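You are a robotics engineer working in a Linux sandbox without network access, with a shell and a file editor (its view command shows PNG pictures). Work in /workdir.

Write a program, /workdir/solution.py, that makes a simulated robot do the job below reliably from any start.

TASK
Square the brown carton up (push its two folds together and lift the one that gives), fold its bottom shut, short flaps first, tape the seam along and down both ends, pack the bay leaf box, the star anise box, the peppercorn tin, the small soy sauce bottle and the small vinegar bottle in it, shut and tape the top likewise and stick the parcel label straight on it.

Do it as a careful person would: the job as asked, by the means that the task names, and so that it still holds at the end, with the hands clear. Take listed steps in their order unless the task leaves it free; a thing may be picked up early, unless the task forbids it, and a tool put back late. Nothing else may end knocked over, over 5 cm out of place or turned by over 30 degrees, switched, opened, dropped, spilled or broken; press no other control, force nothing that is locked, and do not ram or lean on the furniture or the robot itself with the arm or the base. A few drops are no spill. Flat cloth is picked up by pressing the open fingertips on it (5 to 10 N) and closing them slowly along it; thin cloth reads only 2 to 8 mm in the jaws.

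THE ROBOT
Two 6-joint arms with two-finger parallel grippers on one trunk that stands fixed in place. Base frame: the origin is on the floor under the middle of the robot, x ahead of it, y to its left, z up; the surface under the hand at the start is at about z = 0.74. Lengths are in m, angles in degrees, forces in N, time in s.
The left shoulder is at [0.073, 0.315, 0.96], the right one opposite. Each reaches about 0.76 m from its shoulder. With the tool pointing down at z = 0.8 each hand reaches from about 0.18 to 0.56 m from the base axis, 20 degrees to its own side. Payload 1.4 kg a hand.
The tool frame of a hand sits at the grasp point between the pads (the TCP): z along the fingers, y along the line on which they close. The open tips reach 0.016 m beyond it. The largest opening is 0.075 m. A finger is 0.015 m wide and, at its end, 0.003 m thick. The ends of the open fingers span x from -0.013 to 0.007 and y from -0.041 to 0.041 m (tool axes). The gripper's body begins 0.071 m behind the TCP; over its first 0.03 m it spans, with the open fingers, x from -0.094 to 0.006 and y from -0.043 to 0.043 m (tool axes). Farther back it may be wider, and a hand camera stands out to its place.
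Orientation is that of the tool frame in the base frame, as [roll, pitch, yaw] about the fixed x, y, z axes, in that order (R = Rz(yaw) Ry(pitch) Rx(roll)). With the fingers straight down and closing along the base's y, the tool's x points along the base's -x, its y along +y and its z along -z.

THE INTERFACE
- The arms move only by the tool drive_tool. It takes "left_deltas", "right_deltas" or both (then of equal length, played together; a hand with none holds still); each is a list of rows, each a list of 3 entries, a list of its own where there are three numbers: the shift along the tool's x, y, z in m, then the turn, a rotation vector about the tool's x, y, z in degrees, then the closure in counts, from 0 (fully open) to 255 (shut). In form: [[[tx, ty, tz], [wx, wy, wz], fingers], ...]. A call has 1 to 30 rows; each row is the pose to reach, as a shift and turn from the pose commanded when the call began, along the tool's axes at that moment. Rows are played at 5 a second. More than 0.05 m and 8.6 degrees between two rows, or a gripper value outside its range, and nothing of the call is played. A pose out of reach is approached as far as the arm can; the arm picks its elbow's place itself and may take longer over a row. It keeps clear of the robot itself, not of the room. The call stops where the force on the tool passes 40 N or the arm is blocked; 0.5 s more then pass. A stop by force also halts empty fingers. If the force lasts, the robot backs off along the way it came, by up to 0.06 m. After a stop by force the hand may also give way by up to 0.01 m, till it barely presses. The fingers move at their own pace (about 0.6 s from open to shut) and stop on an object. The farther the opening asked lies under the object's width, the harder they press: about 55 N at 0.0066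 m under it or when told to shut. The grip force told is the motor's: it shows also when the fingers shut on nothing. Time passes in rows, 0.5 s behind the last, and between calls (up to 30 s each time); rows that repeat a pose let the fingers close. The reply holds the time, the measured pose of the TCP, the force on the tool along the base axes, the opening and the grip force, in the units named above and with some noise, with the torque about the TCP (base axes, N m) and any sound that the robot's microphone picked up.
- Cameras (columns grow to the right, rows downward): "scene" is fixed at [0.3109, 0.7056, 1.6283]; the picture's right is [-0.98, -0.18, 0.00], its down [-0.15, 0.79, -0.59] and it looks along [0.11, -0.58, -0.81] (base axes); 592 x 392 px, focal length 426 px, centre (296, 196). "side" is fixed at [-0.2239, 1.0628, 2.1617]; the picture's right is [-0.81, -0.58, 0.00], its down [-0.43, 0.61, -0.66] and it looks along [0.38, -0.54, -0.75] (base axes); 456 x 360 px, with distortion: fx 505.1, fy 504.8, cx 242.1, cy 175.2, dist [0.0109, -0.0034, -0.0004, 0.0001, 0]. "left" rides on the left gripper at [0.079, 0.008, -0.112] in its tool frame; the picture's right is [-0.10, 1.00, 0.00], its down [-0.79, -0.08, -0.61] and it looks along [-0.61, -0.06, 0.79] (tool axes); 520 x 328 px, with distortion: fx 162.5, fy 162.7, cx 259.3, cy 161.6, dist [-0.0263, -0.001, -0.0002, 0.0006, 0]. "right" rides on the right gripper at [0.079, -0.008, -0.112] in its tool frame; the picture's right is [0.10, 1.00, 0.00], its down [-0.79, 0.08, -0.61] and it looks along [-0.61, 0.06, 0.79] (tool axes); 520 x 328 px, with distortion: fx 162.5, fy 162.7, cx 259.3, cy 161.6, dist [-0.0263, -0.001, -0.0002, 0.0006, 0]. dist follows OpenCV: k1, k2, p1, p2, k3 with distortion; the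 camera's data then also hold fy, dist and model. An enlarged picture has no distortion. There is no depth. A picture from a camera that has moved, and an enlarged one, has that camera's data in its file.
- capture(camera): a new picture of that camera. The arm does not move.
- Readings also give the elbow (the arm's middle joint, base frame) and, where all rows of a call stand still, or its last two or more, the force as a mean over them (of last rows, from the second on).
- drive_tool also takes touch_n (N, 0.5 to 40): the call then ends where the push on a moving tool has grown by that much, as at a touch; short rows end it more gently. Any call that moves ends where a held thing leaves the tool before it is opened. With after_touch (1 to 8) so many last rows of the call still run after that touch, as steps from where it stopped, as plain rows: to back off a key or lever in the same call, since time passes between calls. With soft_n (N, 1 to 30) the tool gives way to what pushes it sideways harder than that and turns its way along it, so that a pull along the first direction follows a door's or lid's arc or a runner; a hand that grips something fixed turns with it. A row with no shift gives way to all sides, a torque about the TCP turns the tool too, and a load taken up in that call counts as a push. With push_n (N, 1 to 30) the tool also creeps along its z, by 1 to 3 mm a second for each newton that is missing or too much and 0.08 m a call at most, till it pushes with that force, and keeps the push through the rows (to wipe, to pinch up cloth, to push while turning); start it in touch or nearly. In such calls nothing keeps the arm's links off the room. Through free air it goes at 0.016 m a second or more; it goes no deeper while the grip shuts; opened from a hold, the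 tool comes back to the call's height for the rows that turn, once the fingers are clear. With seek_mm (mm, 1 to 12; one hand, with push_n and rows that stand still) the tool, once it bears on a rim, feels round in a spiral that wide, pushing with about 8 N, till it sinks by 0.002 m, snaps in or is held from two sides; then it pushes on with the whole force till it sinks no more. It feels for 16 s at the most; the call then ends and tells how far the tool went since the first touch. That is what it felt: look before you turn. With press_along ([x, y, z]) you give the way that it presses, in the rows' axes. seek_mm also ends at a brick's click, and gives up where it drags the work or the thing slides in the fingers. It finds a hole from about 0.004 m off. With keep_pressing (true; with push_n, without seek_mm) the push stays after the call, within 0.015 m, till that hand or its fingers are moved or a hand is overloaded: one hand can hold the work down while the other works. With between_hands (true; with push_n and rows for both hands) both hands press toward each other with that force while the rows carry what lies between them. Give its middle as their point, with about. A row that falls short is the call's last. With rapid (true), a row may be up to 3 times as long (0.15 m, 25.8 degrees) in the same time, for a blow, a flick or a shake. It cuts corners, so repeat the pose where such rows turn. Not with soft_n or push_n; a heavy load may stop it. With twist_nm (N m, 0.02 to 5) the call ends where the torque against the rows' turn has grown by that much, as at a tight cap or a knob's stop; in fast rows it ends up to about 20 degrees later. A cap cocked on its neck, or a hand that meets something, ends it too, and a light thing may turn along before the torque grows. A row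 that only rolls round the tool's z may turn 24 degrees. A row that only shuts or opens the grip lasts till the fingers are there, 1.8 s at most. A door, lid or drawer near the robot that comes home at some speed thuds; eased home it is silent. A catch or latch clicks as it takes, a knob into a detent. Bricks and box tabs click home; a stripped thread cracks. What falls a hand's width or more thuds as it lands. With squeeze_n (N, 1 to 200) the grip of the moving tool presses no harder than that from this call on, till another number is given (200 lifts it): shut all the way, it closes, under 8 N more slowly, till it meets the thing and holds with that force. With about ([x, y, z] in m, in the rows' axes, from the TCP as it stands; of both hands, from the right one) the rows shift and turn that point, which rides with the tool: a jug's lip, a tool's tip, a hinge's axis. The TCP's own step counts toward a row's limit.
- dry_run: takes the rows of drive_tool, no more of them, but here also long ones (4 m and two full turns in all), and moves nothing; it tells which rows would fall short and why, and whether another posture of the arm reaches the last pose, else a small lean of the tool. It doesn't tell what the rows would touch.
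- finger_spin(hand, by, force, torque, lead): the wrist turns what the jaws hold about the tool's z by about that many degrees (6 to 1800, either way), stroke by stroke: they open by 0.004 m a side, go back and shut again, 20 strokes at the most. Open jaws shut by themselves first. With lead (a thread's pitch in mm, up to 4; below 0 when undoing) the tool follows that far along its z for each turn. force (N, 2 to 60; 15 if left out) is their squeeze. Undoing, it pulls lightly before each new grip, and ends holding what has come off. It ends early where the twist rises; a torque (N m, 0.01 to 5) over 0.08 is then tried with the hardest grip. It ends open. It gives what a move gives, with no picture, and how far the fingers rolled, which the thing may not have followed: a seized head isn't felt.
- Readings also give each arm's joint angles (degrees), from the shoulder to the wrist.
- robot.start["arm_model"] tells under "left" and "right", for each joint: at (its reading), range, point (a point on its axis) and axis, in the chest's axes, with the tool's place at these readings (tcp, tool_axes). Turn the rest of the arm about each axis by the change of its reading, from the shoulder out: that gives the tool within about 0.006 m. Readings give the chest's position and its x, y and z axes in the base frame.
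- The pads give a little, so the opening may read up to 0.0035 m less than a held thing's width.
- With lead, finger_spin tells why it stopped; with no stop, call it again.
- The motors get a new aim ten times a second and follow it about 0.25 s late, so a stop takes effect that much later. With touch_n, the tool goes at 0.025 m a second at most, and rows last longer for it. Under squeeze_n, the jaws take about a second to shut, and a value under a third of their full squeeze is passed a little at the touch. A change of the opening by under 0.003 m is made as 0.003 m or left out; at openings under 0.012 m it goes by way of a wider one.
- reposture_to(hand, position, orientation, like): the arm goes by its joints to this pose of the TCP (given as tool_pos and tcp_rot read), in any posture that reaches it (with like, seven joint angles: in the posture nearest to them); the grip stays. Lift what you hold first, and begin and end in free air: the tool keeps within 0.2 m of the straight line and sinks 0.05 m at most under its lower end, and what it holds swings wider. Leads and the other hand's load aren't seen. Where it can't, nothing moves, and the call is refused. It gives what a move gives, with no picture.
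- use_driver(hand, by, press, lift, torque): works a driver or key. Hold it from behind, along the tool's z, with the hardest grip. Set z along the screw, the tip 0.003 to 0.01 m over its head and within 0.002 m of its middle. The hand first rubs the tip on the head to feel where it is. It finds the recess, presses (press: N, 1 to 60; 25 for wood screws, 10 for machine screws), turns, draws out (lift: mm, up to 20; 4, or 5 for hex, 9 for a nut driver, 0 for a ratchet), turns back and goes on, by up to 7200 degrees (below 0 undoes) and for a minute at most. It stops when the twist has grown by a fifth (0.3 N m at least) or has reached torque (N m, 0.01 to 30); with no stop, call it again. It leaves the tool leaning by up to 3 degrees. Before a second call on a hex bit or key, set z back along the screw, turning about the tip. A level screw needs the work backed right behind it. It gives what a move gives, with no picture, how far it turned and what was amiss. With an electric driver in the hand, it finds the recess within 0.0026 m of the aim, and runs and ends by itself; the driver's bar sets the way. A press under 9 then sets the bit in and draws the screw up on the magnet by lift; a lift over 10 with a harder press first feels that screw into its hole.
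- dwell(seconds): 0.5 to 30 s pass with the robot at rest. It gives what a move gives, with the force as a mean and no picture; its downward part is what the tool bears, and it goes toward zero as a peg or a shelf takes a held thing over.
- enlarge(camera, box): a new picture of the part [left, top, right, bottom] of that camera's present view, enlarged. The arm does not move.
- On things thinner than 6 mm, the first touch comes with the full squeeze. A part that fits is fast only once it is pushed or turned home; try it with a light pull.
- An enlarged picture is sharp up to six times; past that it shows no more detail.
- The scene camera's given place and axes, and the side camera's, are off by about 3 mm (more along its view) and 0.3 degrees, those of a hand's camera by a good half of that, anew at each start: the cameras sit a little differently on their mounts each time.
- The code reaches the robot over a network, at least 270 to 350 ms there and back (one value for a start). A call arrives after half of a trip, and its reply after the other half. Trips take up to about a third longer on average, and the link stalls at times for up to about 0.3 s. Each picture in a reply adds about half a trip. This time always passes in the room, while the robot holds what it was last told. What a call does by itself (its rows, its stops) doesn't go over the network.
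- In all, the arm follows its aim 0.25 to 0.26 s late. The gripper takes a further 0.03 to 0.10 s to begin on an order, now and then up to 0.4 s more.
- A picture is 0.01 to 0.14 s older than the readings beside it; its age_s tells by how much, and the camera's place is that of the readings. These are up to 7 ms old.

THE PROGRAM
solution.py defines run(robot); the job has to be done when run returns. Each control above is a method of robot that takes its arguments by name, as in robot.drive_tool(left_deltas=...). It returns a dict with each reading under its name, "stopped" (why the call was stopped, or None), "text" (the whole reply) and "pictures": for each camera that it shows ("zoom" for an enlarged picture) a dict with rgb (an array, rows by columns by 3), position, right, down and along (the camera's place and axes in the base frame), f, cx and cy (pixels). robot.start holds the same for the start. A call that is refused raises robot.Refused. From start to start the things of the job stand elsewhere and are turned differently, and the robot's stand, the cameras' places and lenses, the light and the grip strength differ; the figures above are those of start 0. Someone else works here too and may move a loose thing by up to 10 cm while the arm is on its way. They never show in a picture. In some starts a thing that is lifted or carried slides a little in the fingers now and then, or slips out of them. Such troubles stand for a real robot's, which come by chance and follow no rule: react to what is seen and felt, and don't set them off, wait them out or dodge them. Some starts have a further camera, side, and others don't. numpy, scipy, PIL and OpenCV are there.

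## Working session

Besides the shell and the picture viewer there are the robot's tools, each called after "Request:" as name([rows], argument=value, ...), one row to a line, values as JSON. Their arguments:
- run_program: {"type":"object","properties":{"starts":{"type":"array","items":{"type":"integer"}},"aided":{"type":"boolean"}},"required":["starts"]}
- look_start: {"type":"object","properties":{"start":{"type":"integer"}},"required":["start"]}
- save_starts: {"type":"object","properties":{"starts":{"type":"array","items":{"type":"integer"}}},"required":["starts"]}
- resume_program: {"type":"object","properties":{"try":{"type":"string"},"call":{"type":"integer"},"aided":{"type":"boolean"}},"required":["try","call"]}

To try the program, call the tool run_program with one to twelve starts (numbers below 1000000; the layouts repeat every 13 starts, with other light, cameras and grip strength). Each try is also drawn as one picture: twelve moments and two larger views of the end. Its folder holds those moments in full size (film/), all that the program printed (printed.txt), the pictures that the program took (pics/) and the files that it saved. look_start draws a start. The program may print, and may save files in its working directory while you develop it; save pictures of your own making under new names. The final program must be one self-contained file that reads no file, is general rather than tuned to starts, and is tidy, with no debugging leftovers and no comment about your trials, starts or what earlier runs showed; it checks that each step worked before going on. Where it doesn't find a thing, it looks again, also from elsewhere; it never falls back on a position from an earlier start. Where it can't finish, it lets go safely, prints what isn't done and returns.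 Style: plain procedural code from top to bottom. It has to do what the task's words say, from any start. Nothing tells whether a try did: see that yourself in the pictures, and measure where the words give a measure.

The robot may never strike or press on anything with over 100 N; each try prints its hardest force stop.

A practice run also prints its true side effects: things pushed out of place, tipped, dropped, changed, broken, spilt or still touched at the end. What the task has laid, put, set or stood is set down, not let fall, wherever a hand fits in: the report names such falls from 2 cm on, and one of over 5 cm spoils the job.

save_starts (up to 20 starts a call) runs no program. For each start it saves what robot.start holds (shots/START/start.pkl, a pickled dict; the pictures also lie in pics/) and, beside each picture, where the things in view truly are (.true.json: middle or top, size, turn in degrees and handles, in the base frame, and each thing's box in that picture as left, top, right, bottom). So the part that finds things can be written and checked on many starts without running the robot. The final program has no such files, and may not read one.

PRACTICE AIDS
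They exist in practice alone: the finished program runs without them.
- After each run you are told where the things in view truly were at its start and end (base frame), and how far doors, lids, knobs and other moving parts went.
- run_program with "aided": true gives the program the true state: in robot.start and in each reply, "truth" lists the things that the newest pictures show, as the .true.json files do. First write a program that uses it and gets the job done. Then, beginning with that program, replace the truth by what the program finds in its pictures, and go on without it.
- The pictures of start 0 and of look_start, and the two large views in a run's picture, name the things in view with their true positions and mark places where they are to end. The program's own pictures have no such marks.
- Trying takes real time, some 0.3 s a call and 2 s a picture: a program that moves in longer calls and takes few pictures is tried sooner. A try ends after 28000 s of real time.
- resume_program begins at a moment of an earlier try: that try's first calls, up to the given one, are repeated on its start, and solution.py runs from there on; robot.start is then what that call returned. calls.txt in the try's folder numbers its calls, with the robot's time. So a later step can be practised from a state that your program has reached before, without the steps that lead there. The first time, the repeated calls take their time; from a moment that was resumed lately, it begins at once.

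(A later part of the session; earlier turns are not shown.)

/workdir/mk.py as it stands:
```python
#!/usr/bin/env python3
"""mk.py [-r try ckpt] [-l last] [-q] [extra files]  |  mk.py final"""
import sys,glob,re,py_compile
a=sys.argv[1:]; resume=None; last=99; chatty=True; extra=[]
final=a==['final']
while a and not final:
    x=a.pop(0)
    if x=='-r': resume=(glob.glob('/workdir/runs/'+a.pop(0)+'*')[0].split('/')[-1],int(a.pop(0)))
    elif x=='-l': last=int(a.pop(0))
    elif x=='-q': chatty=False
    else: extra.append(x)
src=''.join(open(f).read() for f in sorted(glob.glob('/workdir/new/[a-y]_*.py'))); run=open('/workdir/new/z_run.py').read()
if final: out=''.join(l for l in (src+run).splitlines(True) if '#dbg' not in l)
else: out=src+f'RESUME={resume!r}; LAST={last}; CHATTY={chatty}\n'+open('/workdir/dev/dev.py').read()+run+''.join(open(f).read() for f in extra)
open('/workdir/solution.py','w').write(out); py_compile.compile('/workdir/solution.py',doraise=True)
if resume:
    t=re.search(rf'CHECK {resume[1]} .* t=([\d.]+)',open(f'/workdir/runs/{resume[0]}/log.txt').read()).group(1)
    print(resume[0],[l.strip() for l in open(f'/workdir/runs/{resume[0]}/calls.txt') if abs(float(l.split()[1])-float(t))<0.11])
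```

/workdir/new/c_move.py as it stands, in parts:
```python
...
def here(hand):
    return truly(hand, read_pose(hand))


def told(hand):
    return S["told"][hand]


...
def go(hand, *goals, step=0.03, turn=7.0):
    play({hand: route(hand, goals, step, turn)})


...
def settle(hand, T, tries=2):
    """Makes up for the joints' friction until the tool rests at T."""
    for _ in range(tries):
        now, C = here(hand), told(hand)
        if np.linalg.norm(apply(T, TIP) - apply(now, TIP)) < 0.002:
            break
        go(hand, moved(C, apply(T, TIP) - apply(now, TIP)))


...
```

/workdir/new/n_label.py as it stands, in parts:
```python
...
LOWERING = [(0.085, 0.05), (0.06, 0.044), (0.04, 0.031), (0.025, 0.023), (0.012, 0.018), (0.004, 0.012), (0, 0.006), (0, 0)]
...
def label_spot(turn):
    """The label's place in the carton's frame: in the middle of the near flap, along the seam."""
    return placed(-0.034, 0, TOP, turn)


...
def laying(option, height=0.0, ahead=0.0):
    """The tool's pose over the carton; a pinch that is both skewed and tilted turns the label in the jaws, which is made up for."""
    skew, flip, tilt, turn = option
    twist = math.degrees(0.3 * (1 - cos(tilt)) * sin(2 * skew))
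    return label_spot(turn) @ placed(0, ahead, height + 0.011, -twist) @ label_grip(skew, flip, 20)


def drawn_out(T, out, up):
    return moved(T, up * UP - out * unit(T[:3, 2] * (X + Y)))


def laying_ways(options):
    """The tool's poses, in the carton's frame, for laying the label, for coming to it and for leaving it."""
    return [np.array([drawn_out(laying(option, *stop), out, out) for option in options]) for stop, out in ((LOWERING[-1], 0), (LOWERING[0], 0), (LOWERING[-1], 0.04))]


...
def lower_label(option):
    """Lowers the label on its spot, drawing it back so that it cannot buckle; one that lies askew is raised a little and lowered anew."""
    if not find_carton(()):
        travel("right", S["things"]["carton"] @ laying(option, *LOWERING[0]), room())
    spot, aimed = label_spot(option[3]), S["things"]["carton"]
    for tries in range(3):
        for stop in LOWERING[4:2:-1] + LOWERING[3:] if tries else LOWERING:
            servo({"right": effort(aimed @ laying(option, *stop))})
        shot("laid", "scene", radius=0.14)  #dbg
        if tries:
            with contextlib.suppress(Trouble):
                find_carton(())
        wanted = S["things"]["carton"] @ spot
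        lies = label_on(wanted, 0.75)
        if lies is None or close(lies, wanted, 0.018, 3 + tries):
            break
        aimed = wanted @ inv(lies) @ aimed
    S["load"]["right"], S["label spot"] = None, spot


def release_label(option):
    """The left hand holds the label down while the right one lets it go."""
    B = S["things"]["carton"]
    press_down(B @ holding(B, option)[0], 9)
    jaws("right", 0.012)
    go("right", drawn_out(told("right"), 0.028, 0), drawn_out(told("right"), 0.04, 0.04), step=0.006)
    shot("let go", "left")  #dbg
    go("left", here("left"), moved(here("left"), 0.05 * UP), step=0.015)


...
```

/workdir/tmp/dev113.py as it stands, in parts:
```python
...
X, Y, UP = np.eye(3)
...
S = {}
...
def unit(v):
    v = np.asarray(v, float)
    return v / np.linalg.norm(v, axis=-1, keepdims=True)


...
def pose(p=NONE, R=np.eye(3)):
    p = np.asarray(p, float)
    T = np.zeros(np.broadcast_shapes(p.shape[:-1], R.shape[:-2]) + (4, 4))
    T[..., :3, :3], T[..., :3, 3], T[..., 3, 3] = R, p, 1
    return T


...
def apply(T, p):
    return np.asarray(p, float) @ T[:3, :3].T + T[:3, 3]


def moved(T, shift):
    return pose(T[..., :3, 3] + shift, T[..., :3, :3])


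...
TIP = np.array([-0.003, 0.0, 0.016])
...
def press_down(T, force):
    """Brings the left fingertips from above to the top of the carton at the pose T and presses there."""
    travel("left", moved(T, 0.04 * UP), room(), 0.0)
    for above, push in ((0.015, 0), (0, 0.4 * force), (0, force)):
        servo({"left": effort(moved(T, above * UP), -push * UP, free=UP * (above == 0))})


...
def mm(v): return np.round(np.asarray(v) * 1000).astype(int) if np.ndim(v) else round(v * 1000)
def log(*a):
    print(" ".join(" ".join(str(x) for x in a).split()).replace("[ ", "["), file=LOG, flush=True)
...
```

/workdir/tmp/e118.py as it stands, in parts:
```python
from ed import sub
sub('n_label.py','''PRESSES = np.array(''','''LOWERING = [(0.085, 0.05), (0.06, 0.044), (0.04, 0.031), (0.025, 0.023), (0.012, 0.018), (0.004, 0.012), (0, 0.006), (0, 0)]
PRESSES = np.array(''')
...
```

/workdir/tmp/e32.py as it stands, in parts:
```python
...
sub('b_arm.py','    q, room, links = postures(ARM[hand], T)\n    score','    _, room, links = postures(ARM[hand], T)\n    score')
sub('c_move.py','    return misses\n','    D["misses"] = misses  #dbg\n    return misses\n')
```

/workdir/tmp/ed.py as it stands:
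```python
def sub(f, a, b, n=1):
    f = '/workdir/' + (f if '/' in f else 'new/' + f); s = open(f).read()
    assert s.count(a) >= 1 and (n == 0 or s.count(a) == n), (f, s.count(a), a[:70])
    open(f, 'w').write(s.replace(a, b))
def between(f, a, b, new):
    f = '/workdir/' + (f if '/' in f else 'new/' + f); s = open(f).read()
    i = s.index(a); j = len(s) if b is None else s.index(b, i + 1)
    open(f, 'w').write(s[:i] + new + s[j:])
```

```bash
cd /workdir/tmp && cat > e119.py <<'E'
from ed import sub
sub('n_label.py','''    spot, aimed = label_spot(option[3]), S["things"]["carton"]
''','''    S["label spot"], aimed = label_spot(option[3]), S["things"]["carton"]
''')
sub('n_label.py','''        wanted = S["things"]["carton"] @ spot
''','''        wanted = S["things"]["carton"] @ S["label spot"]
''')
sub('n_label.py','''    S["load"]["right"], S["label spot"] = None, spot
''','')
sub('n_label.py','''    B = S["things"]["carton"]
    press_down(''','''    B, S["load"]["right"] = S["things"]["carton"], None
    press_down(''')
sub('c_move.py','''    """Makes up for the joints' friction until the tool rests at T."""
    for _ in range(tries):
        now, C = here(hand), told(hand)
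        if np.linalg.norm(apply(T, TIP) - apply(now, TIP)) < 0.002:
            break
        go(hand, moved(C, apply(T, TIP) - apply(now, TIP)))
''','''    """Makes up for the joints' friction until the tool rests at T, but does not force it against what holds it up."""
    for _ in range(tries):
        miss = apply(T, TIP) - apply(here(hand), TIP)
        if np.linalg.norm(miss) < 0.002:
            break
        lead = told(hand)[:3, 3] + miss - T[:3, 3]
        if np.linalg.norm(lead) > 0.014: log("  settle", hand, "miss", mm(miss), "lead", mm(lead))  #dbg
        go(hand, pose(T[:3, 3] + lead * min(1, 0.02 / (np.linalg.norm(lead) + 1e-6)), told(hand)[:3, :3]))
''')
E
python3 e119.py; cd /workdir; sed -n 10,24p new/h_gun.py; sed -n 48,66p new/h_gun.py; sed -n 214,224p new/i_open.py; sed -n 70,90p new/j_flaps.py; sed -n 82,94p new/m_pack.py; sed -n 108,175p new/n_label.py
```

```text
    """Grips the lying gun by its handle, with the grip that choose() gives, and lifts it."""
    for _ in range(5):
        grip = choose()
        travel("right", backed(S["things"]["gun"] @ grip, 0.085), room(), 0.06)
        if not look_again("gun", ["right"]):
            continue
        T = S["things"]["gun"] @ grip
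        go("right", backed(T, 0.04), step=0.02)
        settle("right", backed(T, 0.04))
        go("right", told("right") @ pose([0, 0, 0.04]), step=0.015)
        jaws("right", 0.0, squeeze_n=200)
        log("  gun grip", mm(here("right")[:3, 3] - T[:3, 3]), rotvec(T[:3, :3].T @ here("right")[:3, :3]).round(1), width("right"))  #dbg
        if 0.018 < width("right") < 0.026 and close(here("right"), T, 0.009, 2.5):
            S.setdefault("gun's home", S["things"]["gun"])
            hold("right", "gun", grip, GUN_BALLS)

def lay_gun(G):
    """Lays the gun down at G; one that has sunk in the fingers meets the table nose first and may turn back in a looser grip."""
    T = G @ S["held"]["right"]["grip"]
    travel("right", moved(T, 0.05 * UP), room())
    go("right", moved(T, 0.012 * UP), step=0.015)
    log("  lay gun", mm(here("right")[:3, 3] - told("right")[:3, 3]))  #dbg
    if close(here("right"), told("right"), 0.018, 4):
        settle("right", moved(T, 0.012 * UP), 1)
    else:
        jaws("right", 0.0, squeeze_n=10)
    empty("right")
    S["things"]["gun"] = G
    go("right", moved(told("right"), -0.014 * UP), step=0.004)
    jaws("right", 0.06)
    go("right", backed(told("right"), 0.08), step=0.02)


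def carrying_grip(G):
        log("  stand-up", hand, np.round(option[2:], 2), tilt, mm(landing[:2, 3]), round(yaw_of(landing)), round(_, 2))  #dbg
        rest(OTHER[hand])
        travel(hand, backed(B @ flap_grip(*option, tilt), 0.06), room(), 0.05)
        if find_carton():
            break
    B = S["things"]["carton"]
    settle(hand, backed(B @ flap_grip(*option, tilt), 0.06))
    go(hand, told(hand) @ pose([0, 0, 0.06]), step=0.012)
    log("  at flap", mm(tip_of(hand) - apply(B @ flap_grip(*option, tilt), TIP)), truth_line("at flap"))  #dbg
    for tip in range(10, tilt + 1, 10):
        S["opening"][hand] = 0.012 + 0.04 * sin(tilt - tip) / cos(tilt - tip)
    """Grips flaps of the standing carton, given for each hand as the tool's pose in the carton's frame."""
    for _ in range(5):
        for hand, grip in grips.items():
            T = backed(S["things"]["carton"] @ grip, 0.06)
            if len(grips) > 1 and hand == "left" and ease(hand, T[None], (), other_arm(hand), 0.045, spare=0.05)[0] < ease(hand, T[None], ())[0]:
                rest("right")
            travel(hand, T, room(), 0.045)
        if not find_carton(grips):
            continue
        goals = {hand: S["things"]["carton"] @ grip for hand, grip in grips.items()}
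        together({hand: [backed(T, 0.045), backed(T, 0.004)] for hand, T in goals.items()}, 0.012)
        for hand, T in goals.items():
            settle(hand, T, 4)
        S["opening"].update(dict.fromkeys(grips, 0.0))
        play({hand: [told(hand)] * 2 for hand in grips}, squeeze_n=squeeze)
        log("  pinch", *[(hand, width(hand), mm(tip_of(hand) - apply(T, TIP))) for hand, T in goals.items()], truth_line())  #dbg
        if all(0.0015 < width(hand) < 0.006 for hand in grips):
            return
        let_flaps_go(grips, 0.045)
    raise Trouble("a flap of the carton could not be gripped")

    for _ in range(4):
        if not look_again(name, ["left"]):
            return False
        T = S["things"][name] @ spin @ pose(higher * UP) @ grip
        S["opening"]["left"] = min(wide + 0.024, WIDE)
        go("left", moved(T, 0.035 * UP), step=0.015)
        settle("left", moved(T, 0.035 * UP))
        go("left", moved(told("left"), -0.035 * UP), step=0.01)
        settle("left", T, 3)
        jaws("left", 0.0, squeeze_n=HOLDS[name][1])
        log("  took", width("left"), mm(tip_of("left") - apply(T, TIP)))  #dbg
        if -0.008 < width("left") - wide < (0.0035 if wide < 0.03 else 0.008):
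            S["things"][name] = S["things"][name] @ spin

def take_label():
    """Pinches the label's free end and peels it off the feeder; returns how it is pinched."""
    S["things"].setdefault("label", S["things"]["feeder"])
    for _ in range(5):
        option = label_option()
        grip = label_grip(*option[:3])
        travel("right", backed(S["things"]["label"] @ grip, 0.055), room(), 0.03)
        stayed = look_again("label", ["right"])
        L = S["things"]["feeder"] = S["things"]["label"]
        if not stayed:
            continue
        go("right", backed(L @ grip, 0.035), step=0.012)
        settle("right", backed(L @ grip, 0.035), 3)
        go("right", told("right") @ pose([0, 0, 0.035]), step=0.01)
        settle("right", L @ grip, 3)
        jaws("right", 0.0, squeeze_n=40)
        go("right", *[moved(told("right"), up * UP - back * L[:3, 1]) for up, back in ((0.02, 0.008), (0.09, 0.02))], step=0.008)
        S["load"]["right"] = carried(inv(grip), LABEL_BALLS)
        travel("right", S["things"]["carton"] @ laying(option, *LOWERING[0]), room("label"))
        if label_on(L, 0.6) is None:
            S["things"].pop("label")
            return option
        S["load"]["right"] = None
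    raise Trouble("the label could not be taken")


def lower_label(option):
    """Lowers the label on its spot, drawing it back so that it cannot buckle; one that lies askew is raised a little and lowered anew."""
    if not find_carton(()):
        travel("right", S["things"]["carton"] @ laying(option, *LOWERING[0]), room())
    S["label spot"], aimed = label_spot(option[3]), S["things"]["carton"]
    for tries in range(3):
        for stop in LOWERING[4:2:-1] + LOWERING[3:] if tries else LOWERING:
            servo({"right": effort(aimed @ laying(option, *stop))})
        shot("laid", "scene", radius=0.14)  #dbg
        if tries:
            with contextlib.suppress(Trouble):
                find_carton(())
        wanted = S["things"]["carton"] @ S["label spot"]
        lies = label_on(wanted, 0.75)
        if lies is None or close(lies, wanted, 0.018, 3 + tries):
            break
        aimed = wanted @ inv(lies) @ aimed


def release_label(option):
    """The left hand holds the label down while the right one lets it go."""
    B, S["load"]["right"] = S["things"]["carton"], None
    press_down(B @ holding(B, option)[0], 9)
    jaws("right", 0.012)
    go("right", drawn_out(told("right"), 0.028, 0), drawn_out(told("right"), 0.04, 0.04), step=0.006)
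    shot("let go", "left")  #dbg
    go("left", here("left"), moved(here("left"), 0.05 * UP), step=0.015)


def put_label():
    if "label spot" not in S:
        option = take_label()
        lower_label(option)
        release_label(option)


def press_label():
    """Presses the label on with the fingertips, from its middle outward; rubbing would drag the carton."""
    L = S["things"]["carton"] @ S["label spot"]
    score = dab_room(L)
    h, k = np.unravel_index(score.argmax(), score.shape)
```

```bash
cd /workdir && ./mk.py && (for l in 1 2 3 6; do OMP_NUM_THREADS=1 timeout 500 python3 tmp/fake.py $l > tmp/fake_$l.txt 2>&1 & done; wait); for l in 1 2 3 6; do grep -E "label|Could|Error|taped and" tmp/fake_$l.txt | tail -5 | cut -c1-150; tail -1 tmp/fake_$l.txt | cut -c1-200; done
```

```text
     ! take_good 0.07 left 3/4 q=[-13. 52. 84. 23. 55. -55.] room=53 block6:1@[ 3 38 14] block7:10@[-47 44 -29] block11:92@link13
     ! take_good 0.07 left 0/2 q=[ -7. 67. 55. 23. 112. 28.] room=25 block6:1@[ 3 26 14] block7:21@[-57 34 -40] block11:67@link13
     ! release_label -0.16 right 4/12 q=[ 51. 29. 150. -68. 112. 98.] room=20 block9:-3@link2 ball0:88@[-9 8 14] ball1:97@[-9 8 14]
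     ! release_label -0.16 right 4/12 q=[ 51. 29. 150. -68. 112. 98.] room=20 block9:-3@link2 ball0:88@[-9 8 14] ball1:97@[-9 8 14]
     ! release_label 0.11 right 4/12 q=[ 54. 30. 146. -60. 127. 106.] room=12 block9:2@link2 ball0:87@[-9 8 14] ball1:93@[ 3 8 14]
     ! release_label 0.11 right 4/12 q=[ 54. 30. 146. -60. 127. 106.] room=12 block9:2@link2 ball0:87@[-9 8 14] ball1:93@[ 3 8 14]
```

```bash
cd /workdir && cat tmp/fake.py | head -70; for l in 1 2 3 6; do echo "== $l"; tail -8 tmp/fake_$l.txt | cut -c1-170; done
```

```text
"""Kinematic run of the whole program: fake.py [-v] layouts..."""
import sys,traceback
exec(open('/workdir/tmp/nl.py').read())
exec(open('/workdir/new/z_run.py').read())
EDGES=pickle.load(open('/workdir/tmp/edges.pkl','rb'))
FROM,UPTO=next((map(int,a.split(':')) for a in sys.argv if ':' in a),(0,99)); os.makedirs('/workdir/tmp/fk',exist_ok=True); sys.stdout.reconfigure(line_buffering=True)
V='-v' in sys.argv; LOG=[]; D={'recent':{}}
def failed(*a): return True
def log(*a):
    s=" ".join(" ".join(str(x) for x in a).split()).replace("[ ","[")
    if V or s.startswith(('  staging','folds','place','parking','stand-up','nip room','end grip','take','staging','label grip','dab','travel','carry','over','end place')): LOG.append(s)
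truth_line=said=true_roller=true_miss=lambda *a,**k:''
record_gun=record=shot=keep=after_call=carton_seen=after_look=lambda *a,**k:None
pushing=lambda hand,T,*a:T
glance=lambda *a,**k:[]
tape_shows=lambda *a:np.zeros(3); gun_droop=lambda:0.0
solve_flaws=lambda *a:1
def fit_carton(p,w,t,before,u,l): return before,0.0,0.3
def search(name,*a,**k): return S['things'][name],True
def label_on(T,least): return None if least==0.6 else T
def goods_inside(*a): return True
def break_fold(ground,height,force):
    together({"left":[beside_fold("left",0.116,0.002)],"right":[beside_fold("right",-0.255,0.011)]},0.008); return "open",here('left'),here('right')
_roll=roll_to
def roll_to(y,z,slope,way,force):
    rim=END+ROLLER_RADIUS
    if way[2]<0 and y>rim: y,z=rim,z-0.01
    if way[1]>0 and z>TOP+0.012: y+=0.015
    return _roll(y,z,slope,way,force)
class Fake:
    Refused=KeyError
    def __init__(s,n):
        s.start=dict(pickle.load(open(f'/workdir/shots/{n}/start.pkl','rb')),pictures=0); s.r=dict(s.start,stopped=None,text='',time_s=0); s.calls=0; s.worst={}
        s.T={h:pose(s.r[h+'_tool_pos'],Rot.from_euler('xyz',s.r[h+'_tcp_rot'],degrees=True).as_matrix()) for h in HANDS}
    def reposture_to(s,**k): return dict(s.r)
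    def dwell(s,seconds): s.r['time_s']+=seconds+0.35; s.calls+=1; return dict(s.r)
    def drive_tool(s,**k):
        st=[f.name for f in traceback.extract_stack()]; who=[x for x in st if x not in ('drive_tool','play','go','together','servo','settle','jaws','<lambda>','keep_heights','nip')]; who='/'.join(who[-2:] if who[-1] in('travel','pinch','let_flaps_go') else who[-1:])
        P={}
        for h in HANDS:
            rows=k.get(h+'_deltas')
            if not rows: continue
            P[h]=np.array([s.T[h]@pose(r[0],Rot.from_rotvec(r[1],degrees=True).as_matrix()) for r in rows]); s.T[h]=P[h][-1]; n=len(rows)
            s.r[h+'_tool_pos']=s.T[h][:3,3]; s.r[h+'_tcp_rot']=Rot.from_matrix(s.T[h][:3,:3]).as_euler('xyz',degrees=True)
            w=WIDE*(1-rows[-1][2]/255)
            if 'squeeze_n' in k and w==0:
                f=sys._getframe()
                while f.f_code.co_name not in('take_gun','take_good','pinch','stand_up','take_label'): f=f.f_back
                w={'take_gun':0.0217,'take_label':0}.get(f.f_code.co_name,0.0028) if f.f_code.co_name!='take_good' else f.f_locals['wide']
            elif w==0 and 'travel' not in st[-3:] or w==0 and S['load'][h] is not None: w=s.r[h+'_grip_width']
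            s.r[h+'_grip_width']=w
        if 'edges' in S:
            but=['carton']*('travel' not in st)+['gun']*('take_gun' in st or 'lay_gun' in st)+['label']*('take_label' in st)
            f=sys._getframe()
            while f:
                if f.f_code.co_name in('take_good','put_good'): but.append(f.f_locals['name'])
                f=f.f_back
            if 'put_good' in st and 'entry' not in st: but+=list(GOODS) if S['upper'] and np.linalg.norm(s.T['left'][:2,3]-S['things']['carton'][:2,3])<0.12 else []
            bl=room(*but)[1:]
            for h,T in P.items():
                w=s.r[h+'_grip_width']; o=OTHER[h]
                for i in range(0,len(T),2) if o in P else [None]:
                    TT=T if i is None else T[i:i+1]; balls=outline(o,s.T[o] if i is None else P[o][i])
                    e=ease(h,TT,bl,balls,w,None,0.02,0.0); j=e.argmin()
                    if e[j]<s.worst.get(who,(0.3,))[0]: s.worst[who]=(round(float(e[j]),2),h,f'{j if i is None else i}/{len(T)}',why(h,TT[j],bl,balls,w).replace('  ',' '))
        s.r['time_s']+=0.2*n+0.85; s.calls+=1; return dict(s.r)
def fake_survey(n):
    TH=lay_things(n); TH['feeder']=TH['label']; S['things'].update(TH); S.update(edges=EDGES[n],upper=None,lower=None,survey=(0,0),whole={})
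    t=LAY[n].get('goods tray'); g=[TH[k] for k in GOODS if k in TH]
    S['things']['tray']=placed(*t['centre'][:2],0.752,t['yaw']) if t else placed(*np.mean([x[:2,3] for x in g],0),0.752,yaw_of(g[0]))
== 1
== layout 1 
 7 t=241 n=138 cpu=4 staging room 0.84 | staging [355 400] | staging room 0.84 | staging [355 400]
     ! take_good 0.07 left 3/4 q=[-13. 52. 84. 23. 55. -55.] room=53 block6:1@[ 3 38 14] block7:10@[-47 44 -29] block11:92@link13
== 2
== layout 2 
 2 t=180 n=33 cpu=1 
     ! feel_table -0.08 left 0/1 q=[ 7. 51. 95. 18. 78. 10.] room=65 block6:-2@[-47  8 -29] block8:21@[-80 31 -86] block9:52@[ -8 31 -86]
     ! break_fold 0.18 left 0/8 q=[ 7. 50. 95. 19. 78. 11.] room=65 block6:4@[-47  8 -29] block8:28@[-80 31 -86] block9:55@[ -8 31 -86]
 7 t=258 n=138 cpu=4 staging room 1.0 | staging [503 550] | staging room 0.82 | staging [378 300]
     ! take_good 0.07 left 0/2 q=[ -7. 67. 55. 23. 112. 28.] room=25 block6:1@[ 3 26 14] block7:21@[-57 34 -40] block11:67@link13
== 3
== layout 3 
 4 t=163 n=72 cpu=8 place [0.453 -0.035] 50 score 0.44
 7 t=255 n=138 cpu=4 staging room 0.85 | staging [413 325] | staging room 0.84 | staging [438 325]
     ! take_good 0.08 left 0/2 q=[-22. 61. 68. 11. 94.  5.] room=38 block6:2@[ 3 26 14] block7:20@[-57 34 -40] block11:75@link13
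 8 t=162 n=73 cpu=6 place [0.503 -0.097] 10 score 0.4 | place [0.465 -0.097] 40 score 0.32
 11 t=40 n=21 cpu=1 
     ! release_label -0.16 right 4/12 q=[ 51. 29. 150. -68. 112. 98.] room=20 block9:-3@link2 ball0:88@[-9 8 14] ball1:97@[-9 8 14]
== 6
== layout 6 
 7 t=247 n=138 cpu=4 staging room 1.0 | staging [432 475] | staging room 0.84 | staging [382 425]
     ! take_good 0.07 left 0/2 q=[ 1. 53. 83.  8. 108. 23.] room=53 block6:1@[ 3 26 14] block7:21@[-57 34 -40] block11:90@link13
 11 t=42 n=21 cpu=1 
     ! release_label 0.11 right 4/12 q=[ 54. 30. 146. -60. 127. 106.] room=12 block9:2@link2 ball0:87@[-9 8 14] ball1:93@[ 3 8 14]
```

```bash
cd /workdir && grep -n "def room" -A12 new/*.py | cut -c1-220; grep -n "def known_blocks" -A16 new/*.py | cut -c1-220; grep -n "def ease" -A28 new/b_arm.py | cut -c1-220; sed -n 70,100p tmp/fake.py | cut -c1-250
```

```text
new/g_room.py:20:def room(*but):
new/g_room.py-21-    """Blocks for the table, for the shelves at its two ends and for the things on it."""
new/g_room.py-22-    near, right = S["edges"]
new/g_room.py-23-    return [block(pose(), [near, -1.2, 0.6], [1.2, 1.2, TABLE]), block(pose(), [near + 0.34, right + 0.025, 0], [1.2, -2, 2]),
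new/g_room.py-24-            block(pose(), [near + 0.1, right - 0.06, 0], [1.2, -2, 2]), block(pose(), [near + 0.1, right + TABLE_LENGTH + 0.03, 0], [1.2, 2, 2])] + known_blocks(*but)
new/g_room.py-25-
new/g_room.py-26-
new/g_room.py-27-def glance(place, radius=0.2, hands=HANDS):
new/g_room.py-28-    """Pictures of a place from the fixed cameras and from those hands that see it."""
new/g_room.py-29-    pictures = [look(camera, place, radius) for camera in S["whole"]]
new/g_room.py-30-    for hand in hands:
new/g_room.py-31-        lens = here(hand) @ pose(LENS)
new/g_room.py-32-        if unit(place - lens[:3, 3]) @ lens[:3, :3] @ [-0.61, 0, 0.79] > 0.55:
--
new/i_open.py:11:def room_at_folds(shift, x):
new/i_open.py-12-    """The room that the hands have at the folds, at x along them, if the flat carton is shifted to the right."""
new/i_open.py-13-    C, blocks = S["things"]["carton"], room("carton")[1:]
new/i_open.py-14-    return min(0.7, *[ease(hand, C @ tip_at([x, y - shift, 0], FOLD_AXES[hand])[None], blocks, spare=0.03, touch=0)[0] for hand, y in OUTSIDE.items()])
new/i_open.py-15-
new/i_open.py-16-
new/i_open.py-17-def draw_aside(shift):
new/i_open.py-18-    """Presses the right fingertips on the flat carton and draws it to the right."""
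new/i_open.py-19-    S["on fold"] = 0.0
new/i_open.py-20-    travel("right", beside_fold("right", -0.19, 0.045), room(), 0.0)
new/i_open.py-21-    if look_again("carton"):
new/i_open.py-22-        C = S["things"]["carton"]
new/i_open.py-23-        for y, z, force in [(0, 0.02, 0), (0, 0.006, 3)] + [(y, 0.006, 6) for y in np.linspace(0, shift, 5)] + [(shift, 0.045, 0)]:
--
new/i_open.py:170:def room_for(B, grips, blocks):
new/i_open.py-171-    """The room that each hand has for each of some grips on the carton at B."""
new/i_open.py-172-    return np.array([np.minimum(*[ease(hand, T, blocks, (), 0.045) for T in (B @ grips, backed(B @ grips, 0.06))]) for hand in HANDS])
new/i_open.py-173-
new/i_open.py-174-
new/i_open.py-175-def landings(height, grips):
new/i_open.py-176-    """Places from which the standing carton can be slid on, and the room that the hands have there for some grips."""
new/i_open.py-177-    W, score, _ = good_places(SLIDING_NEEDS, height, np.arange(-15, 46, 15), 0.04)
new/i_open.py-178-    score = np.minimum(score, [between_arms(T) for T in W])
new/i_open.py-179-    W = W[score > min(0.7, score.max() - 0.1)]
new/i_open.py-180-    return W, np.array([room_for(T, grips, room("carton")) for T in W])
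new/i_open.py-181-
new/i_open.py-182-
--
new/m_pack.py:139:    def room_with(grip):
new/m_pack.py-140-        return np.min([ease("left", moved(P @ grip, above * UP).reshape(-1, 4, 4), blocks, (), WIDE) for above in (0, 0.1)], 0).reshape(-1, 24)
new/m_pack.py-141-
new/m_pack.py-142-    if lying:
new/m_pack.py-143-        then = np.max([room_with(placed(0, 0, 0, spin) @ good_grip(name, lean)) for spin in (0, 180) for lean in (-45, 45)], 0)
new/m_pack.py-144-    else:
new/m_pack.py-145-        then = room_with(next_grip).max(1, keepdims=True) if GOODS[name]["round"] else room_with(next_grip)
new/m_pack.py-146-    score = np.minimum(np.minimum(room_with(held["grip"]), clear), np.maximum(then, 0.15))
new/m_pack.py-147-    log("  staging room", score.max().round(2))  #dbg
new/m_pack.py-148-    return P.reshape(-1, 4, 4)[(score + np.minimum(P[..., 0, 3] - S["edges"][0], 0.2)).argmax()]
new/m_pack.py-149-
new/m_pack.py-150-
new/m_pack.py-151-def pack_good(name, P, grip):
new/g_room.py:9:def known_blocks(*but):
new/g_room.py-10-    """Blocks that fill the things on the table, except for those named; a flap's name leaves out that flap."""
new/g_room.py-11-    things = {name: T for name, T in S["things"].items() if name not in but}
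new/g_room.py-12-    blocks = [block(things[name], *corners) for name, corners in SHAPES.items() if name in things]
new/g_room.py-13-    if "gun" in things:
new/g_room.py-14-        blocks += gun_blocks(things["gun"])
new/g_room.py-15-    if "carton" in things:
new/g_room.py-16-        blocks += carton_blocks(things["carton"], S["upper"], S["lower"], but) if S["upper"] else [block(things["carton"], [-0.127, -0.26, 0], [0.127, 0.11, 0.008])]
new/g_room.py-17-    return blocks
new/g_room.py-18-
new/g_room.py-19-
new/g_room.py-20-def room(*but):
new/g_room.py-21-    """Blocks for the table, for the shelves at its two ends and for the things on it."""
new/g_room.py-22-    near, right = S["edges"]
new/g_room.py-23-    return [block(pose(), [near, -1.2, 0.6], [1.2, 1.2, TABLE]), block(pose(), [near + 0.34, right + 0.025, 0], [1.2, -2, 2]),
new/g_room.py-24-            block(pose(), [near + 0.1, right - 0.06, 0], [1.2, -2, 2]), block(pose(), [near + 0.1, right + TABLE_LENGTH + 0.03, 0], [1.2, 2, 2])] + known_blocks(*but)
new/g_room.py-25-
123:def ease(hand, T, blocks, balls=(), opening=0.0, load=None, spare=0.02, touch=0.022):
124-    """How freely an arm takes each of many tool poses: 1 with room to spare, 0 at a joint's end or a touch.
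125-
126-    The fingertips may come as near as they like, by the measure of touch; load holds balls for what is in the hand."""
127-    _, room, links = postures(ARM[hand], T)
128-    score = np.minimum(np.minimum(room / 14, 0.55 + room / 90), 1)
129-    fit = np.flatnonzero(score > -0.5)
130-    own = hand_balls(opening)
131-    radii = own[:, 3] - np.clip(touch - 0.25 * np.hypot(own[:, 0] - TIP[0], own[:, 2] - TIP[2]), 0, 1)
132-    if load is not None:
133-        own, radii = np.vstack([own, load]), np.r_[radii, load[:, 3]]
134-    middles = np.concatenate([T[fit, None, :3, 3] + own[:, :3] @ T[fit, :3, :3].transpose(0, 2, 1), links[fit]], 1)
135-    clear = (gaps(middles, list(blocks) + TRUNK) - np.r_[radii, LINK_RADII]).min(1)
136-    for ball in balls:
137-        clear = np.minimum(clear, (np.linalg.norm(middles - ball[:3], axis=2) - np.r_[own[:, 3] + 0.005, LINK_BERTHS]).min(1) - ball[3])
138-    score[fit] = np.minimum(score[fit], clear / spare)
139-    return score
140-
141-
142-def passage(hand, A, B, blocks, balls, opening, load):
143-    """Tool poses from A to B along a curve of joint angles that keeps clear of everything, and the least room on the way."""
144-    arm = ARM[hand]
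145-    qa, qb = inverse(arm, A), inverse(arm, B)
146-
147-    def curves(bends, n):
148-        s = np.linspace(0, 1, n)[None, :, None]
149-        return qa + s * (qb - qa) + sum(np.sin((k + 1) * math.pi * s) * bends[:, None, k] for k in range(3))
150-
151-    def judge(bends, n):
    S['things']['tray']=placed(*t['centre'][:2],0.752,t['yaw']) if t else placed(*np.mean([x[:2,3] for x in g],0),0.752,yaw_of(g[0]))
    for h in HANDS: travel(h,rest_pose(h),[block(pose(),[0.2,-1,0.6],[1.2,1,0.85])])
if __name__=='__main__':
  for n in [int(a) for a in sys.argv[1:] if a.isdigit()]:
    S.clear(); R=Fake(n); begin(R); print('== layout',n,[k for k in GOODS if k not in LAY[n]] or '')
    for i,(what,step) in enumerate(STEPS):
        if i<FROM: continue
        if i==FROM>0: st,R=pickle.load(open(f'/workdir/tmp/fk/{n}_{i}.pkl','rb')); S.update(st,robot=R,adrift={})
        if i>UPTO: break
        pickle.dump(({k:v for k,v in S.items() if k!='robot'},R),open(f'/workdir/tmp/fk/{n}_{i}.pkl','wb'))
        LOG.clear(); R.worst={}; t0,c0,p0=R.r['time_s'],R.calls,time.process_time()
        try: fake_survey(n) if i==0 else step()
        except Exception as e: print('  CRASH',i,repr(e),traceback.format_exc().split('\n')[-8:-2]); break
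        finally:
            import re
            low=[l for l in LOG if V or l.startswith(('staging','travel')) or any(float(x)<0.45 for x in re.findall(r'(?:score |end place |room \[(?:np.float\d+\()?|\), np.float\d+\(|grip \w+ |stand-up.* |dab \w+ \d+ |label grip .*\] )(-?\d\.\d+)',l)
            if low or R.worst or V: print(f' {i} t={R.r["time_s"]-t0:.0f} n={R.calls-c0} cpu={time.process_time()-p0:.0f}',' | '.join(low))
            for k,v in R.worst.items(): print('     !',k,*v)
```

```bash
cd /workdir/tmp && cat > e120.py <<'E'
from ed import sub
sub('n_label.py','''    return [np.array([drawn_out(laying(option, *stop), out, out) for option in options]) for stop, out in ((LOWERING[-1], 0), (LOWERING[0], 0), (LOWERING[-1], 0.04))]''',
'''    ways = np.array([[laying(option), laying(option, *LOWERING[0]), *leaving(laying(option))] for option in options])
    return ways.swapaxes(0, 1)''')
sub('n_label.py','''def drawn_out(T, out, up):
    return moved(T, up * UP - out * unit(T[:3, 2] * (X + Y)))''','''def leaving(T):
    """The tool's way off the end of the label."""
    return [moved(T, up * UP - out * unit(T[:3, 2] * (X + Y))) for out, up in ((0.028, 0), (0.04, 0.04))]''')
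sub('n_label.py','''    go("right", drawn_out(told("right"), 0.028, 0), drawn_out(told("right"), 0.04, 0.04), step=0.006)''','''    go("right", *leaving(told("right")), step=0.006)''')
E
python3 e120.py; cd /workdir; nproc; ls tmp/fk | grep _10; (for l in 0 1 2 3 4 5 6 7 8 9 10 11 12; do OMP_NUM_THREADS=1 timeout 500 python3 tmp/fake.py -v 10:13 $l > tmp/fake_$l.txt 2>&1 & done; wait); for l in 0 1 2 3 4 5 6 7 8 9 10 11 12; do grep -E "==|CRASH|!|^ 1[012] " tmp/fake_$l.txt | sed -E 's/\| roll[^|]*//g' | cut -c1-210; done
```

```text
2
0_10.pkl
10_10.pkl
11_10.pkl
12_10.pkl
1_10.pkl
2_10.pkl
3_10.pkl
4_10.pkl
5_10.pkl
6_10.pkl
7_10.pkl
8_10.pkl
9_10.pkl
== layout 0 
 10 t=34 n=20 cpu=3 place [0.515 -0.085] 90 score 0.7 | nip room [np.float64(0.85), np.float64(0.91)] | shifted
 11 t=43 n=21 cpu=1 label grip [45 1 32 180] 0.81
 12 t=84 n=47 cpu=1 dab right 11 0.98
== layout 1 
 10 t=40 n=25 cpu=3 place [0.49 -0.035] 110 score 0.67 | nip room [np.float64(0.8), np.float64(0.82)] | shifted
 11 t=42 n=21 cpu=1 label grip [0 1 32 180] 0.69
 12 t=84 n=47 cpu=1 dab right 11 0.96
== layout 2 
 10 t=39 n=23 cpu=3 place [0.515 0.015] 110 score 0.66 | nip room [np.float64(0.73), np.float64(0.9)] | shifted
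 11 t=42 n=21 cpu=1 label grip [15 1 32 180] 0.74
 12 t=84 n=47 cpu=1 dab right 11 0.74
== layout 3 
 10 t=38 n=22 cpu=3 place [0.465 0.09 ] 90 score 0.66 | nip room [np.float64(0.65), np.float64(0.88)] | shifted
 11 t=40 n=21 cpu=1 label grip [30 1 32 180] 0.6
 12 t=79 n=46 cpu=1 dab left 10 0.98
== layout 4 
 10 t=38 n=23 cpu=3 place [0.465 0.065] 90 score 0.65 | nip room [np.float64(0.79), np.float64(0.86)] | shifted
 11 t=43 n=21 cpu=1 label grip [45 1 32 180] 0.75
 12 t=83 n=47 cpu=1 dab left 10 0.88
== layout 5 
 10 t=43 n=27 cpu=3 place [0.44 -0.11] 110 score 0.65 | nip room [np.float64(0.68), np.float64(0.72)] | shifted
 11 t=42 n=21 cpu=1 label grip [30 1 32 180] 0.77
 12 t=84 n=47 cpu=1 dab right 9 0.9
== layout 6 
 10 t=43 n=27 cpu=3 place [0.44 -0.085] 110 score 0.62 | nip room [np.float64(0.79), np.float64(0.69)] | shifted
 11 t=43 n=21 cpu=1 label grip [30 1 32 180] 0.75
 12 t=84 n=47 cpu=1 dab right 9 0.94
== layout 7 
 10 t=41 n=23 cpu=3 place [0.465 0.09 ] 90 score 0.65 | nip room [np.float64(0.66), np.float64(0.75)] | shifted
 11 t=44 n=21 cpu=1 label grip [30 1 32 180] 0.6
 12 t=79 n=46 cpu=1 dab left 10 0.98
== layout 8 
 10 t=39 n=23 cpu=4 place [0.44 0.09] 90 score 0.66 | nip room [np.float64(0.74), np.float64(0.98)] | shifted
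 11 t=40 n=21 cpu=1 label grip [75 1 40 180] 0.66
     ! take_label -0.01 right 3/4 q=[-33. 28. 124. 37. 41. -11.] room=39 block4:-0@[-28 -20 -8] block7:17@[-16 -22 -20] block9:28@[ 85  0 -119]
 12 t=81 n=47 cpu=1 dab left 10 1.0
== layout 9 
 10 t=42 n=26 cpu=3 place [0.49 -0.085] 120 score 0.67 | nip room [np.float64(0.76), np.float64(0.79)] | shifted
 11 t=41 n=21 cpu=1 label grip [0 1 32 180] 0.73
 12 t=78 n=46 cpu=1 dab right 10 0.96
== layout 10 
 10 t=43 n=27 cpu=3 place [0.465 -0.085] 110 score 0.49 | nip room [np.float64(0.68), np.float64(0.72)] | shifted
 11 t=41 n=21 cpu=1 label grip [15 1 32 180] 0.68
 12 t=84 n=47 cpu=1 dab right 9 0.92
== layout 11 
 10 t=38 n=23 cpu=3 place [0.465 0.09 ] 90 score 0.66 | nip room [np.float64(0.84), np.float64(0.93)] | shifted
 11 t=40 n=21 cpu=1 label grip [30 1 32 180] 0.59
 12 t=79 n=46 cpu=1 dab left 10 0.98
== layout 12 
 10 t=40 n=24 cpu=3 place [0.465 0.09 ] 90 score 0.65 | nip room [np.float64(0.68), np.float64(0.89)] | shifted
 11 t=41 n=21 cpu=1 label grip [30 1 32 180] 0.6
 12 t=79 n=46 cpu=1 dab left 10 0.98
```

```bash
cd /workdir && ./mk.py && python3 -c "import ast;ast.parse(open('solution.py').read())" && cp -r new new_bak118
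```

```text
(no output)
```

Request:
run_program(starts=[1009,1010,1011,1012,1013,1014,1015,1016,1017,1018,1019,1020], aided=true)

```text
start 1009: the program ran to its end; ended at 912 s after 447 calls; force stops 0; side effects: none; picture: runs/118_start1009/film.png
truly, at the start (base frame, m): brown carton middle [0.41, 0.2, 0.742], turned -90.0 degrees; bay leaf box middle [0.483, 0.465, 0.76], turned 18.0 degrees; brown carton inside top [0.365, 0.2, 0.818], turned -90.0 degrees; star anise box middle [0.443, 0.589, 0.764], turned 18.0 degrees; peppercorn tin middle [0.509, 0.652, 0.772], turned 18.0 degrees; small soy sauce bottle middle [0.575, 0.452, 0.784], turned 18.0 degrees; small vinegar bottle middle [0.543, 0.553, 0.784], turned 18.0 degrees; parcel label middle [0.389, -0.308, 0.815], turned -101.0 degrees; brown carton back bottom flap middle [0.321, 0.05, 0.751], turned to 0.0 degrees (shut 90.0, open 0.0); brown carton back wall middle [0.41, 0.05, 0.751], turned to 178.0 degrees (shut 90.0, open 0.0); red tape gun middle [0.409, -0.12, 0.769], turned -7.0 degrees; brown carton front bottom flap middle [0.321, 0.2, 0.742], turned to 0.0 degrees (shut 90.0, open 0.0); brown carton back top flap middle [0.499, 0.05, 0.751], turned to 0.0 degrees (shut 90.0, open 0.0); brown carton left bottom flap middle [0.325, 0.235, 0.748], turned to 0.0 degrees (shut 90.0, open 0.0); brown carton left wall middle [0.41, 0.235, 0.748], turned to 2.0 degrees (shut 90.0, open 0.0); brown carton front top flap middle [0.499, 0.2, 0.742], turned to 0.0 degrees (shut 90.0, open 0.0)
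truly, at the end (base frame, m): brown carton middle [0.433, -0.032, 0.792], turned -121.0 degrees; bay leaf box middle [0.483, 0.465, 0.76], turned 18.0 degrees; star anise box middle [0.443, 0.589, 0.764], turned 18.0 degrees; peppercorn tin middle [0.509, 0.652, 0.772], turned 18.0 degrees; small soy sauce bottle middle [0.575, 0.452, 0.784], turned 18.0 degrees; small vinegar bottle middle [0.543, 0.553, 0.784], turned 18.0 degrees; parcel label middle [0.389, -0.308, 0.815], turned -101.0 degrees; brown carton left top flap middle [0.424, 0.103, 0.877], turned to 0.6 degrees (shut 90.0, open 0.0); brown carton front top flap middle [0.433, -0.032, 0.881], turned to -0.4 degrees (shut 90.0, open 0.0); brown carton back top flap middle [0.3, 0.047, 0.881], turned to -0.2 degrees (shut 90.0, open 0.0); brown carton left wall middle [0.424, 0.103, 0.792], turned to 89.4 degrees (shut 90.0, open 0.0); carton leaflet middle [0.703, 0.089, 0.873], turned -94.0 degrees; brown carton back wall middle [0.301, 0.047, 0.792], turned to 90.6 degrees (shut 90.0, open 0.0); brown carton left bottom flap middle [0.405, 0.07, 0.746], turned to 89.9 degrees (shut 90.0, open 0.0); brown carton front bottom flap middle [0.4, -0.012, 0.742], turned to 90.1 degrees (shut 90.0, open 0.0); brown carton right top flap middle [0.309, -0.088, 0.877], turned to 1.1 degrees (shut 90.0, open 0.0)
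truly, parts that move: brown carton back bottom flap turns from 90 (shut) to 0 (open) degrees: 0 at the start, -2.3 to 90.3 on the way, 90.2 at the end; brown carton back wall turns from 90 (shut) to 0 (open) degrees: 178 at the start, 45 to 178 on the way, 90.6 at the end; brown carton front bottom flap turns from 90 (shut) to 0 (open) degrees: 0 at the start, -0.6 to 90.3 on the way, 90.1 at the end; brown carton back top flap turns from 90 (shut) to 0 (open) degrees: 0 at the start, -0.2 to 14.7 on the way, -0.2 at the end; brown carton left bottom flap turns from 90 (shut) to 0 (open) degrees: 0 at the start, 0 to 148.3 on the way, 89.9 at the end; brown carton left wall turns from 90 (shut) to 0 (open) degrees: 2 at the start, 2 to 135 on the way, 89.4 at the end; brown carton front top flap turns from 90 (shut) to 0 (open) degrees: 0 at the start, -0.9 to 11.1 on the way, -0.4 at the end; brown carton left top flap turns from 90 (shut) to 0 (open) degrees: 0 at the start, 0 to 0.6 on the way, 0.6 at the end
Could not turn it over: the carton has not swung onto its end.
Could not turn it over: the carton has not swung onto its end.
Not done: turn it over; pack the goods; fold its top flaps; tape its top; move it off the tape gun's place; lay the label on it; press the label on; put the tape gun back.

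start 1010: the program ran to its end; ended at 1122 s after 558 calls; force stops 0; side effects: padala vinegar was dropped, not set down; small vinegar bottle was let fall 6 cm into its place; picture: runs/118_start1010/film.png
truly, at the start (base frame, m): brown carton middle [0.487, -0.004, 0.742], turned -88.0 degrees; bay leaf box middle [0.609, 0.206, 0.76], turned 65.0 degrees; brown carton inside top [0.442, -0.005, 0.818], turned -88.0 degrees; star anise box middle [0.491, 0.261, 0.764], turned 65.0 degrees; peppercorn tin middle [0.49, 0.352, 0.772], turned 65.0 degrees; small soy sauce bottle middle [0.681, 0.265, 0.784], turned 65.0 degrees; small vinegar bottle middle [0.586, 0.309, 0.784], turned 65.0 degrees; parcel label middle [0.496, -0.502, 0.815], turned -97.0 degrees; brown carton back bottom flap middle [0.402, -0.156, 0.751], turned to 0.0 degrees (shut 90.0, open 0.0); brown carton right bottom flap middle [0.407, -0.191, 0.744], turned to -0.0 degrees (shut 90.0, open 0.0); brown carton front bottom flap middle [0.398, -0.006, 0.742], turned to 0.0 degrees (shut 90.0, open 0.0); brown carton left bottom flap middle [0.401, 0.029, 0.748], turned to 0.0 degrees (shut 90.0, open 0.0); brown carton back wall middle [0.491, -0.154, 0.751], turned to 178.0 degrees (shut 90.0, open 0.0); brown carton right wall middle [0.492, -0.189, 0.744], turned to 2.0 degrees (shut 90.0, open 0.0); brown carton left wall middle [0.486, 0.031, 0.748], turned to 2.0 degrees (shut 90.0, open 0.0); brown carton back top flap middle [0.58, -0.151, 0.751], turned to 0.0 degrees (shut 90.0, open 0.0)
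truly, at the end (base frame, m): brown carton middle [0.33, 0.025, 0.792], turned 99.0 degrees; bay leaf box middle [0.609, 0.206, 0.76], turned 65.0 degrees; star anise box middle [0.544, 0.269, 0.764], turned 64.0 degrees; peppercorn tin middle [0.381, -0.036, 0.775], turned 44.0 degrees; small soy sauce bottle middle [0.681, 0.265, 0.784], turned 65.0 degrees; small vinegar bottle middle [0.38, 0.393, 0.781], turned -14.0 degrees; parcel label middle [0.496, -0.502, 0.815], turned -97.0 degrees; brown carton right top flap middle [0.388, 0.148, 0.877], turned to -1.0 degrees (shut 90.0, open 0.0); brown carton right wall middle [0.388, 0.148, 0.792], turned to 89.7 degrees (shut 90.0, open 0.0); goods tray middle [0.568, 0.271, 0.746], turned 65.0 degrees; brown carton left top flap middle [0.424, -0.073, 0.877], turned to -0.2 degrees (shut 90.0, open 0.0); brown carton right bottom flap middle [0.394, 0.11, 0.745], turned to 89.8 degrees (shut 90.0, open 0.0); brown carton left wall middle [0.424, -0.073, 0.792], turned to 89.7 degrees (shut 90.0, open 0.0); brown carton back top flap middle [0.482, 0.05, 0.881], turned to 0.4 degrees (shut 90.0, open 0.0); brown carton front top flap middle [0.33, 0.025, 0.881], turned to -0.2 degrees (shut 90.0, open 0.0); label feeder middle [0.522, -0.505, 0.777], turned -97.0 degrees
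truly, parts that move: brown carton back bottom flap turns from 90 (shut) to 0 (open) degrees: 0 at the start, -1.6 to 90.3 on the way, 90.1 at the end; brown carton right bottom flap turns from 90 (shut) to 0 (open) degrees: -0 at the start, -0.6 to 107.7 on the way, 89.8 at the end; brown carton front bottom flap turns from 90 (shut) to 0 (open) degrees: 0 at the start, -1.4 to 90.3 on the way, 90.1 at the end; brown carton left bottom flap turns from 90 (shut) to 0 (open) degrees: 0 at the start, 0 to 147 on the way, 89.8 at the end; brown carton back wall turns from 90 (shut) to 0 (open) degrees: 178 at the start, 45 to 178 on the way, 90.3 at the end; brown carton right wall turns from 90 (shut) to 0 (open) degrees: 2 at the start, 2 to 135 on the way, 89.7 at the end; brown carton left wall turns from 90 (shut) to 0 (open) degrees: 2 at the start, 2 to 135 on the way, 89.7 at the end; brown carton back top flap turns from 90 (shut) to 0 (open) degrees: 0 at the start, -0.1 to 1.6 on the way, 0.4 at the end
Could not pack the goods: the arm stopped in row 6 (left hand): the held thing left the tool; the commanded pose is now the measured one.
Could not pack the goods: the arm stopped in row 6 (left hand): the held thing left the tool; the commanded pose is now the measured one.
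Not done: pack the goods; fold its top flaps; tape its top; move it off the tape gun's place; lay the label on it; press the label on; put the tape gun back.

start 1011: the program ran to its end; ended at 1897 s after 1030 calls; force stops 0; side effects: none; picture: runs/118_start1011/film.png
truly, at the start (base frame, m): bay leaf box middle [0.439, 0.399, 0.76], turned 177.0 degrees; brown carton inside top [0.365, 0.05, 0.818], turned -90.0 degrees; star anise box middle [0.433, 0.269, 0.764], turned 177.0 degrees; peppercorn tin middle [0.349, 0.233, 0.772], turned 177.0 degrees; small soy sauce bottle middle [0.357, 0.443, 0.784], turned 177.0 degrees; small vinegar bottle middle [0.352, 0.338, 0.784], turned 177.0 degrees; parcel label middle [0.445, -0.462, 0.815], turned -86.0 degrees; label feeder middle [0.47, -0.461, 0.777], turned -86.0 degrees; red tape gun middle [0.435, -0.3, 0.769], turned -1.0 degrees; goods tray middle [0.394, 0.336, 0.746], turned 177.0 degrees; brown carton left bottom flap middle [0.325, 0.085, 0.748], turned to 0.0 degrees (shut 90.0, open 0.0); brown carton left wall middle [0.41, 0.085, 0.748], turned to 2.0 degrees (shut 90.0, open 0.0); brown carton right bottom flap middle [0.325, -0.135, 0.744], turned to -0.0 degrees (shut 90.0, open 0.0); brown carton front bottom flap middle [0.321, 0.05, 0.742], turned to 0.0 degrees (shut 90.0, open 0.0); brown carton back bottom flap middle [0.321, -0.1, 0.751], turned to 0.0 degrees (shut 90.0, open 0.0); brown carton left top flap middle [0.495, 0.085, 0.748], turned to 0.0 degrees (shut 90.0, open 0.0)
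truly, at the end (base frame, m): brown carton middle [0.47, -0.141, 0.792], turned -164.0 degrees; bay leaf box middle [0.49, -0.026, 0.803], turned 106.0 degrees; brown carton inside top [0.449, -0.068, 0.748], turned -164.0 degrees; star anise box middle [0.499, -0.021, 0.767], turned -73.0 degrees; peppercorn tin middle [0.532, -0.087, 0.775], turned 170.0 degrees; small soy sauce bottle middle [0.446, -0.096, 0.784], turned -105.0 degrees; small vinegar bottle middle [0.428, -0.046, 0.784], turned -81.0 degrees; parcel label middle [0.46, -0.101, 0.845], turned -77.0 degrees; goods tray middle [0.398, 0.34, 0.746], turned 177.0 degrees; red tape gun middle [0.442, -0.302, 0.769], turned -1.0 degrees; brown carton right top flap middle [0.378, -0.088, 0.835], turned to 96.0 degrees (shut 90.0, open 0.0); brown carton right wall middle [0.341, -0.099, 0.792], turned to 89.6 degrees (shut 90.0, open 0.0); label feeder middle [0.47, -0.461, 0.777], turned -86.0 degrees; brown carton front top flap middle [0.46, -0.105, 0.843], turned to 90.1 degrees (shut 90.0, open 0.0); brown carton back top flap middle [0.437, -0.031, 0.843], turned to 90.1 degrees (shut 90.0, open 0.0); brown carton front bottom flap middle [0.46, -0.105, 0.742], turned to 89.9 degrees (shut 90.0, open 0.0)
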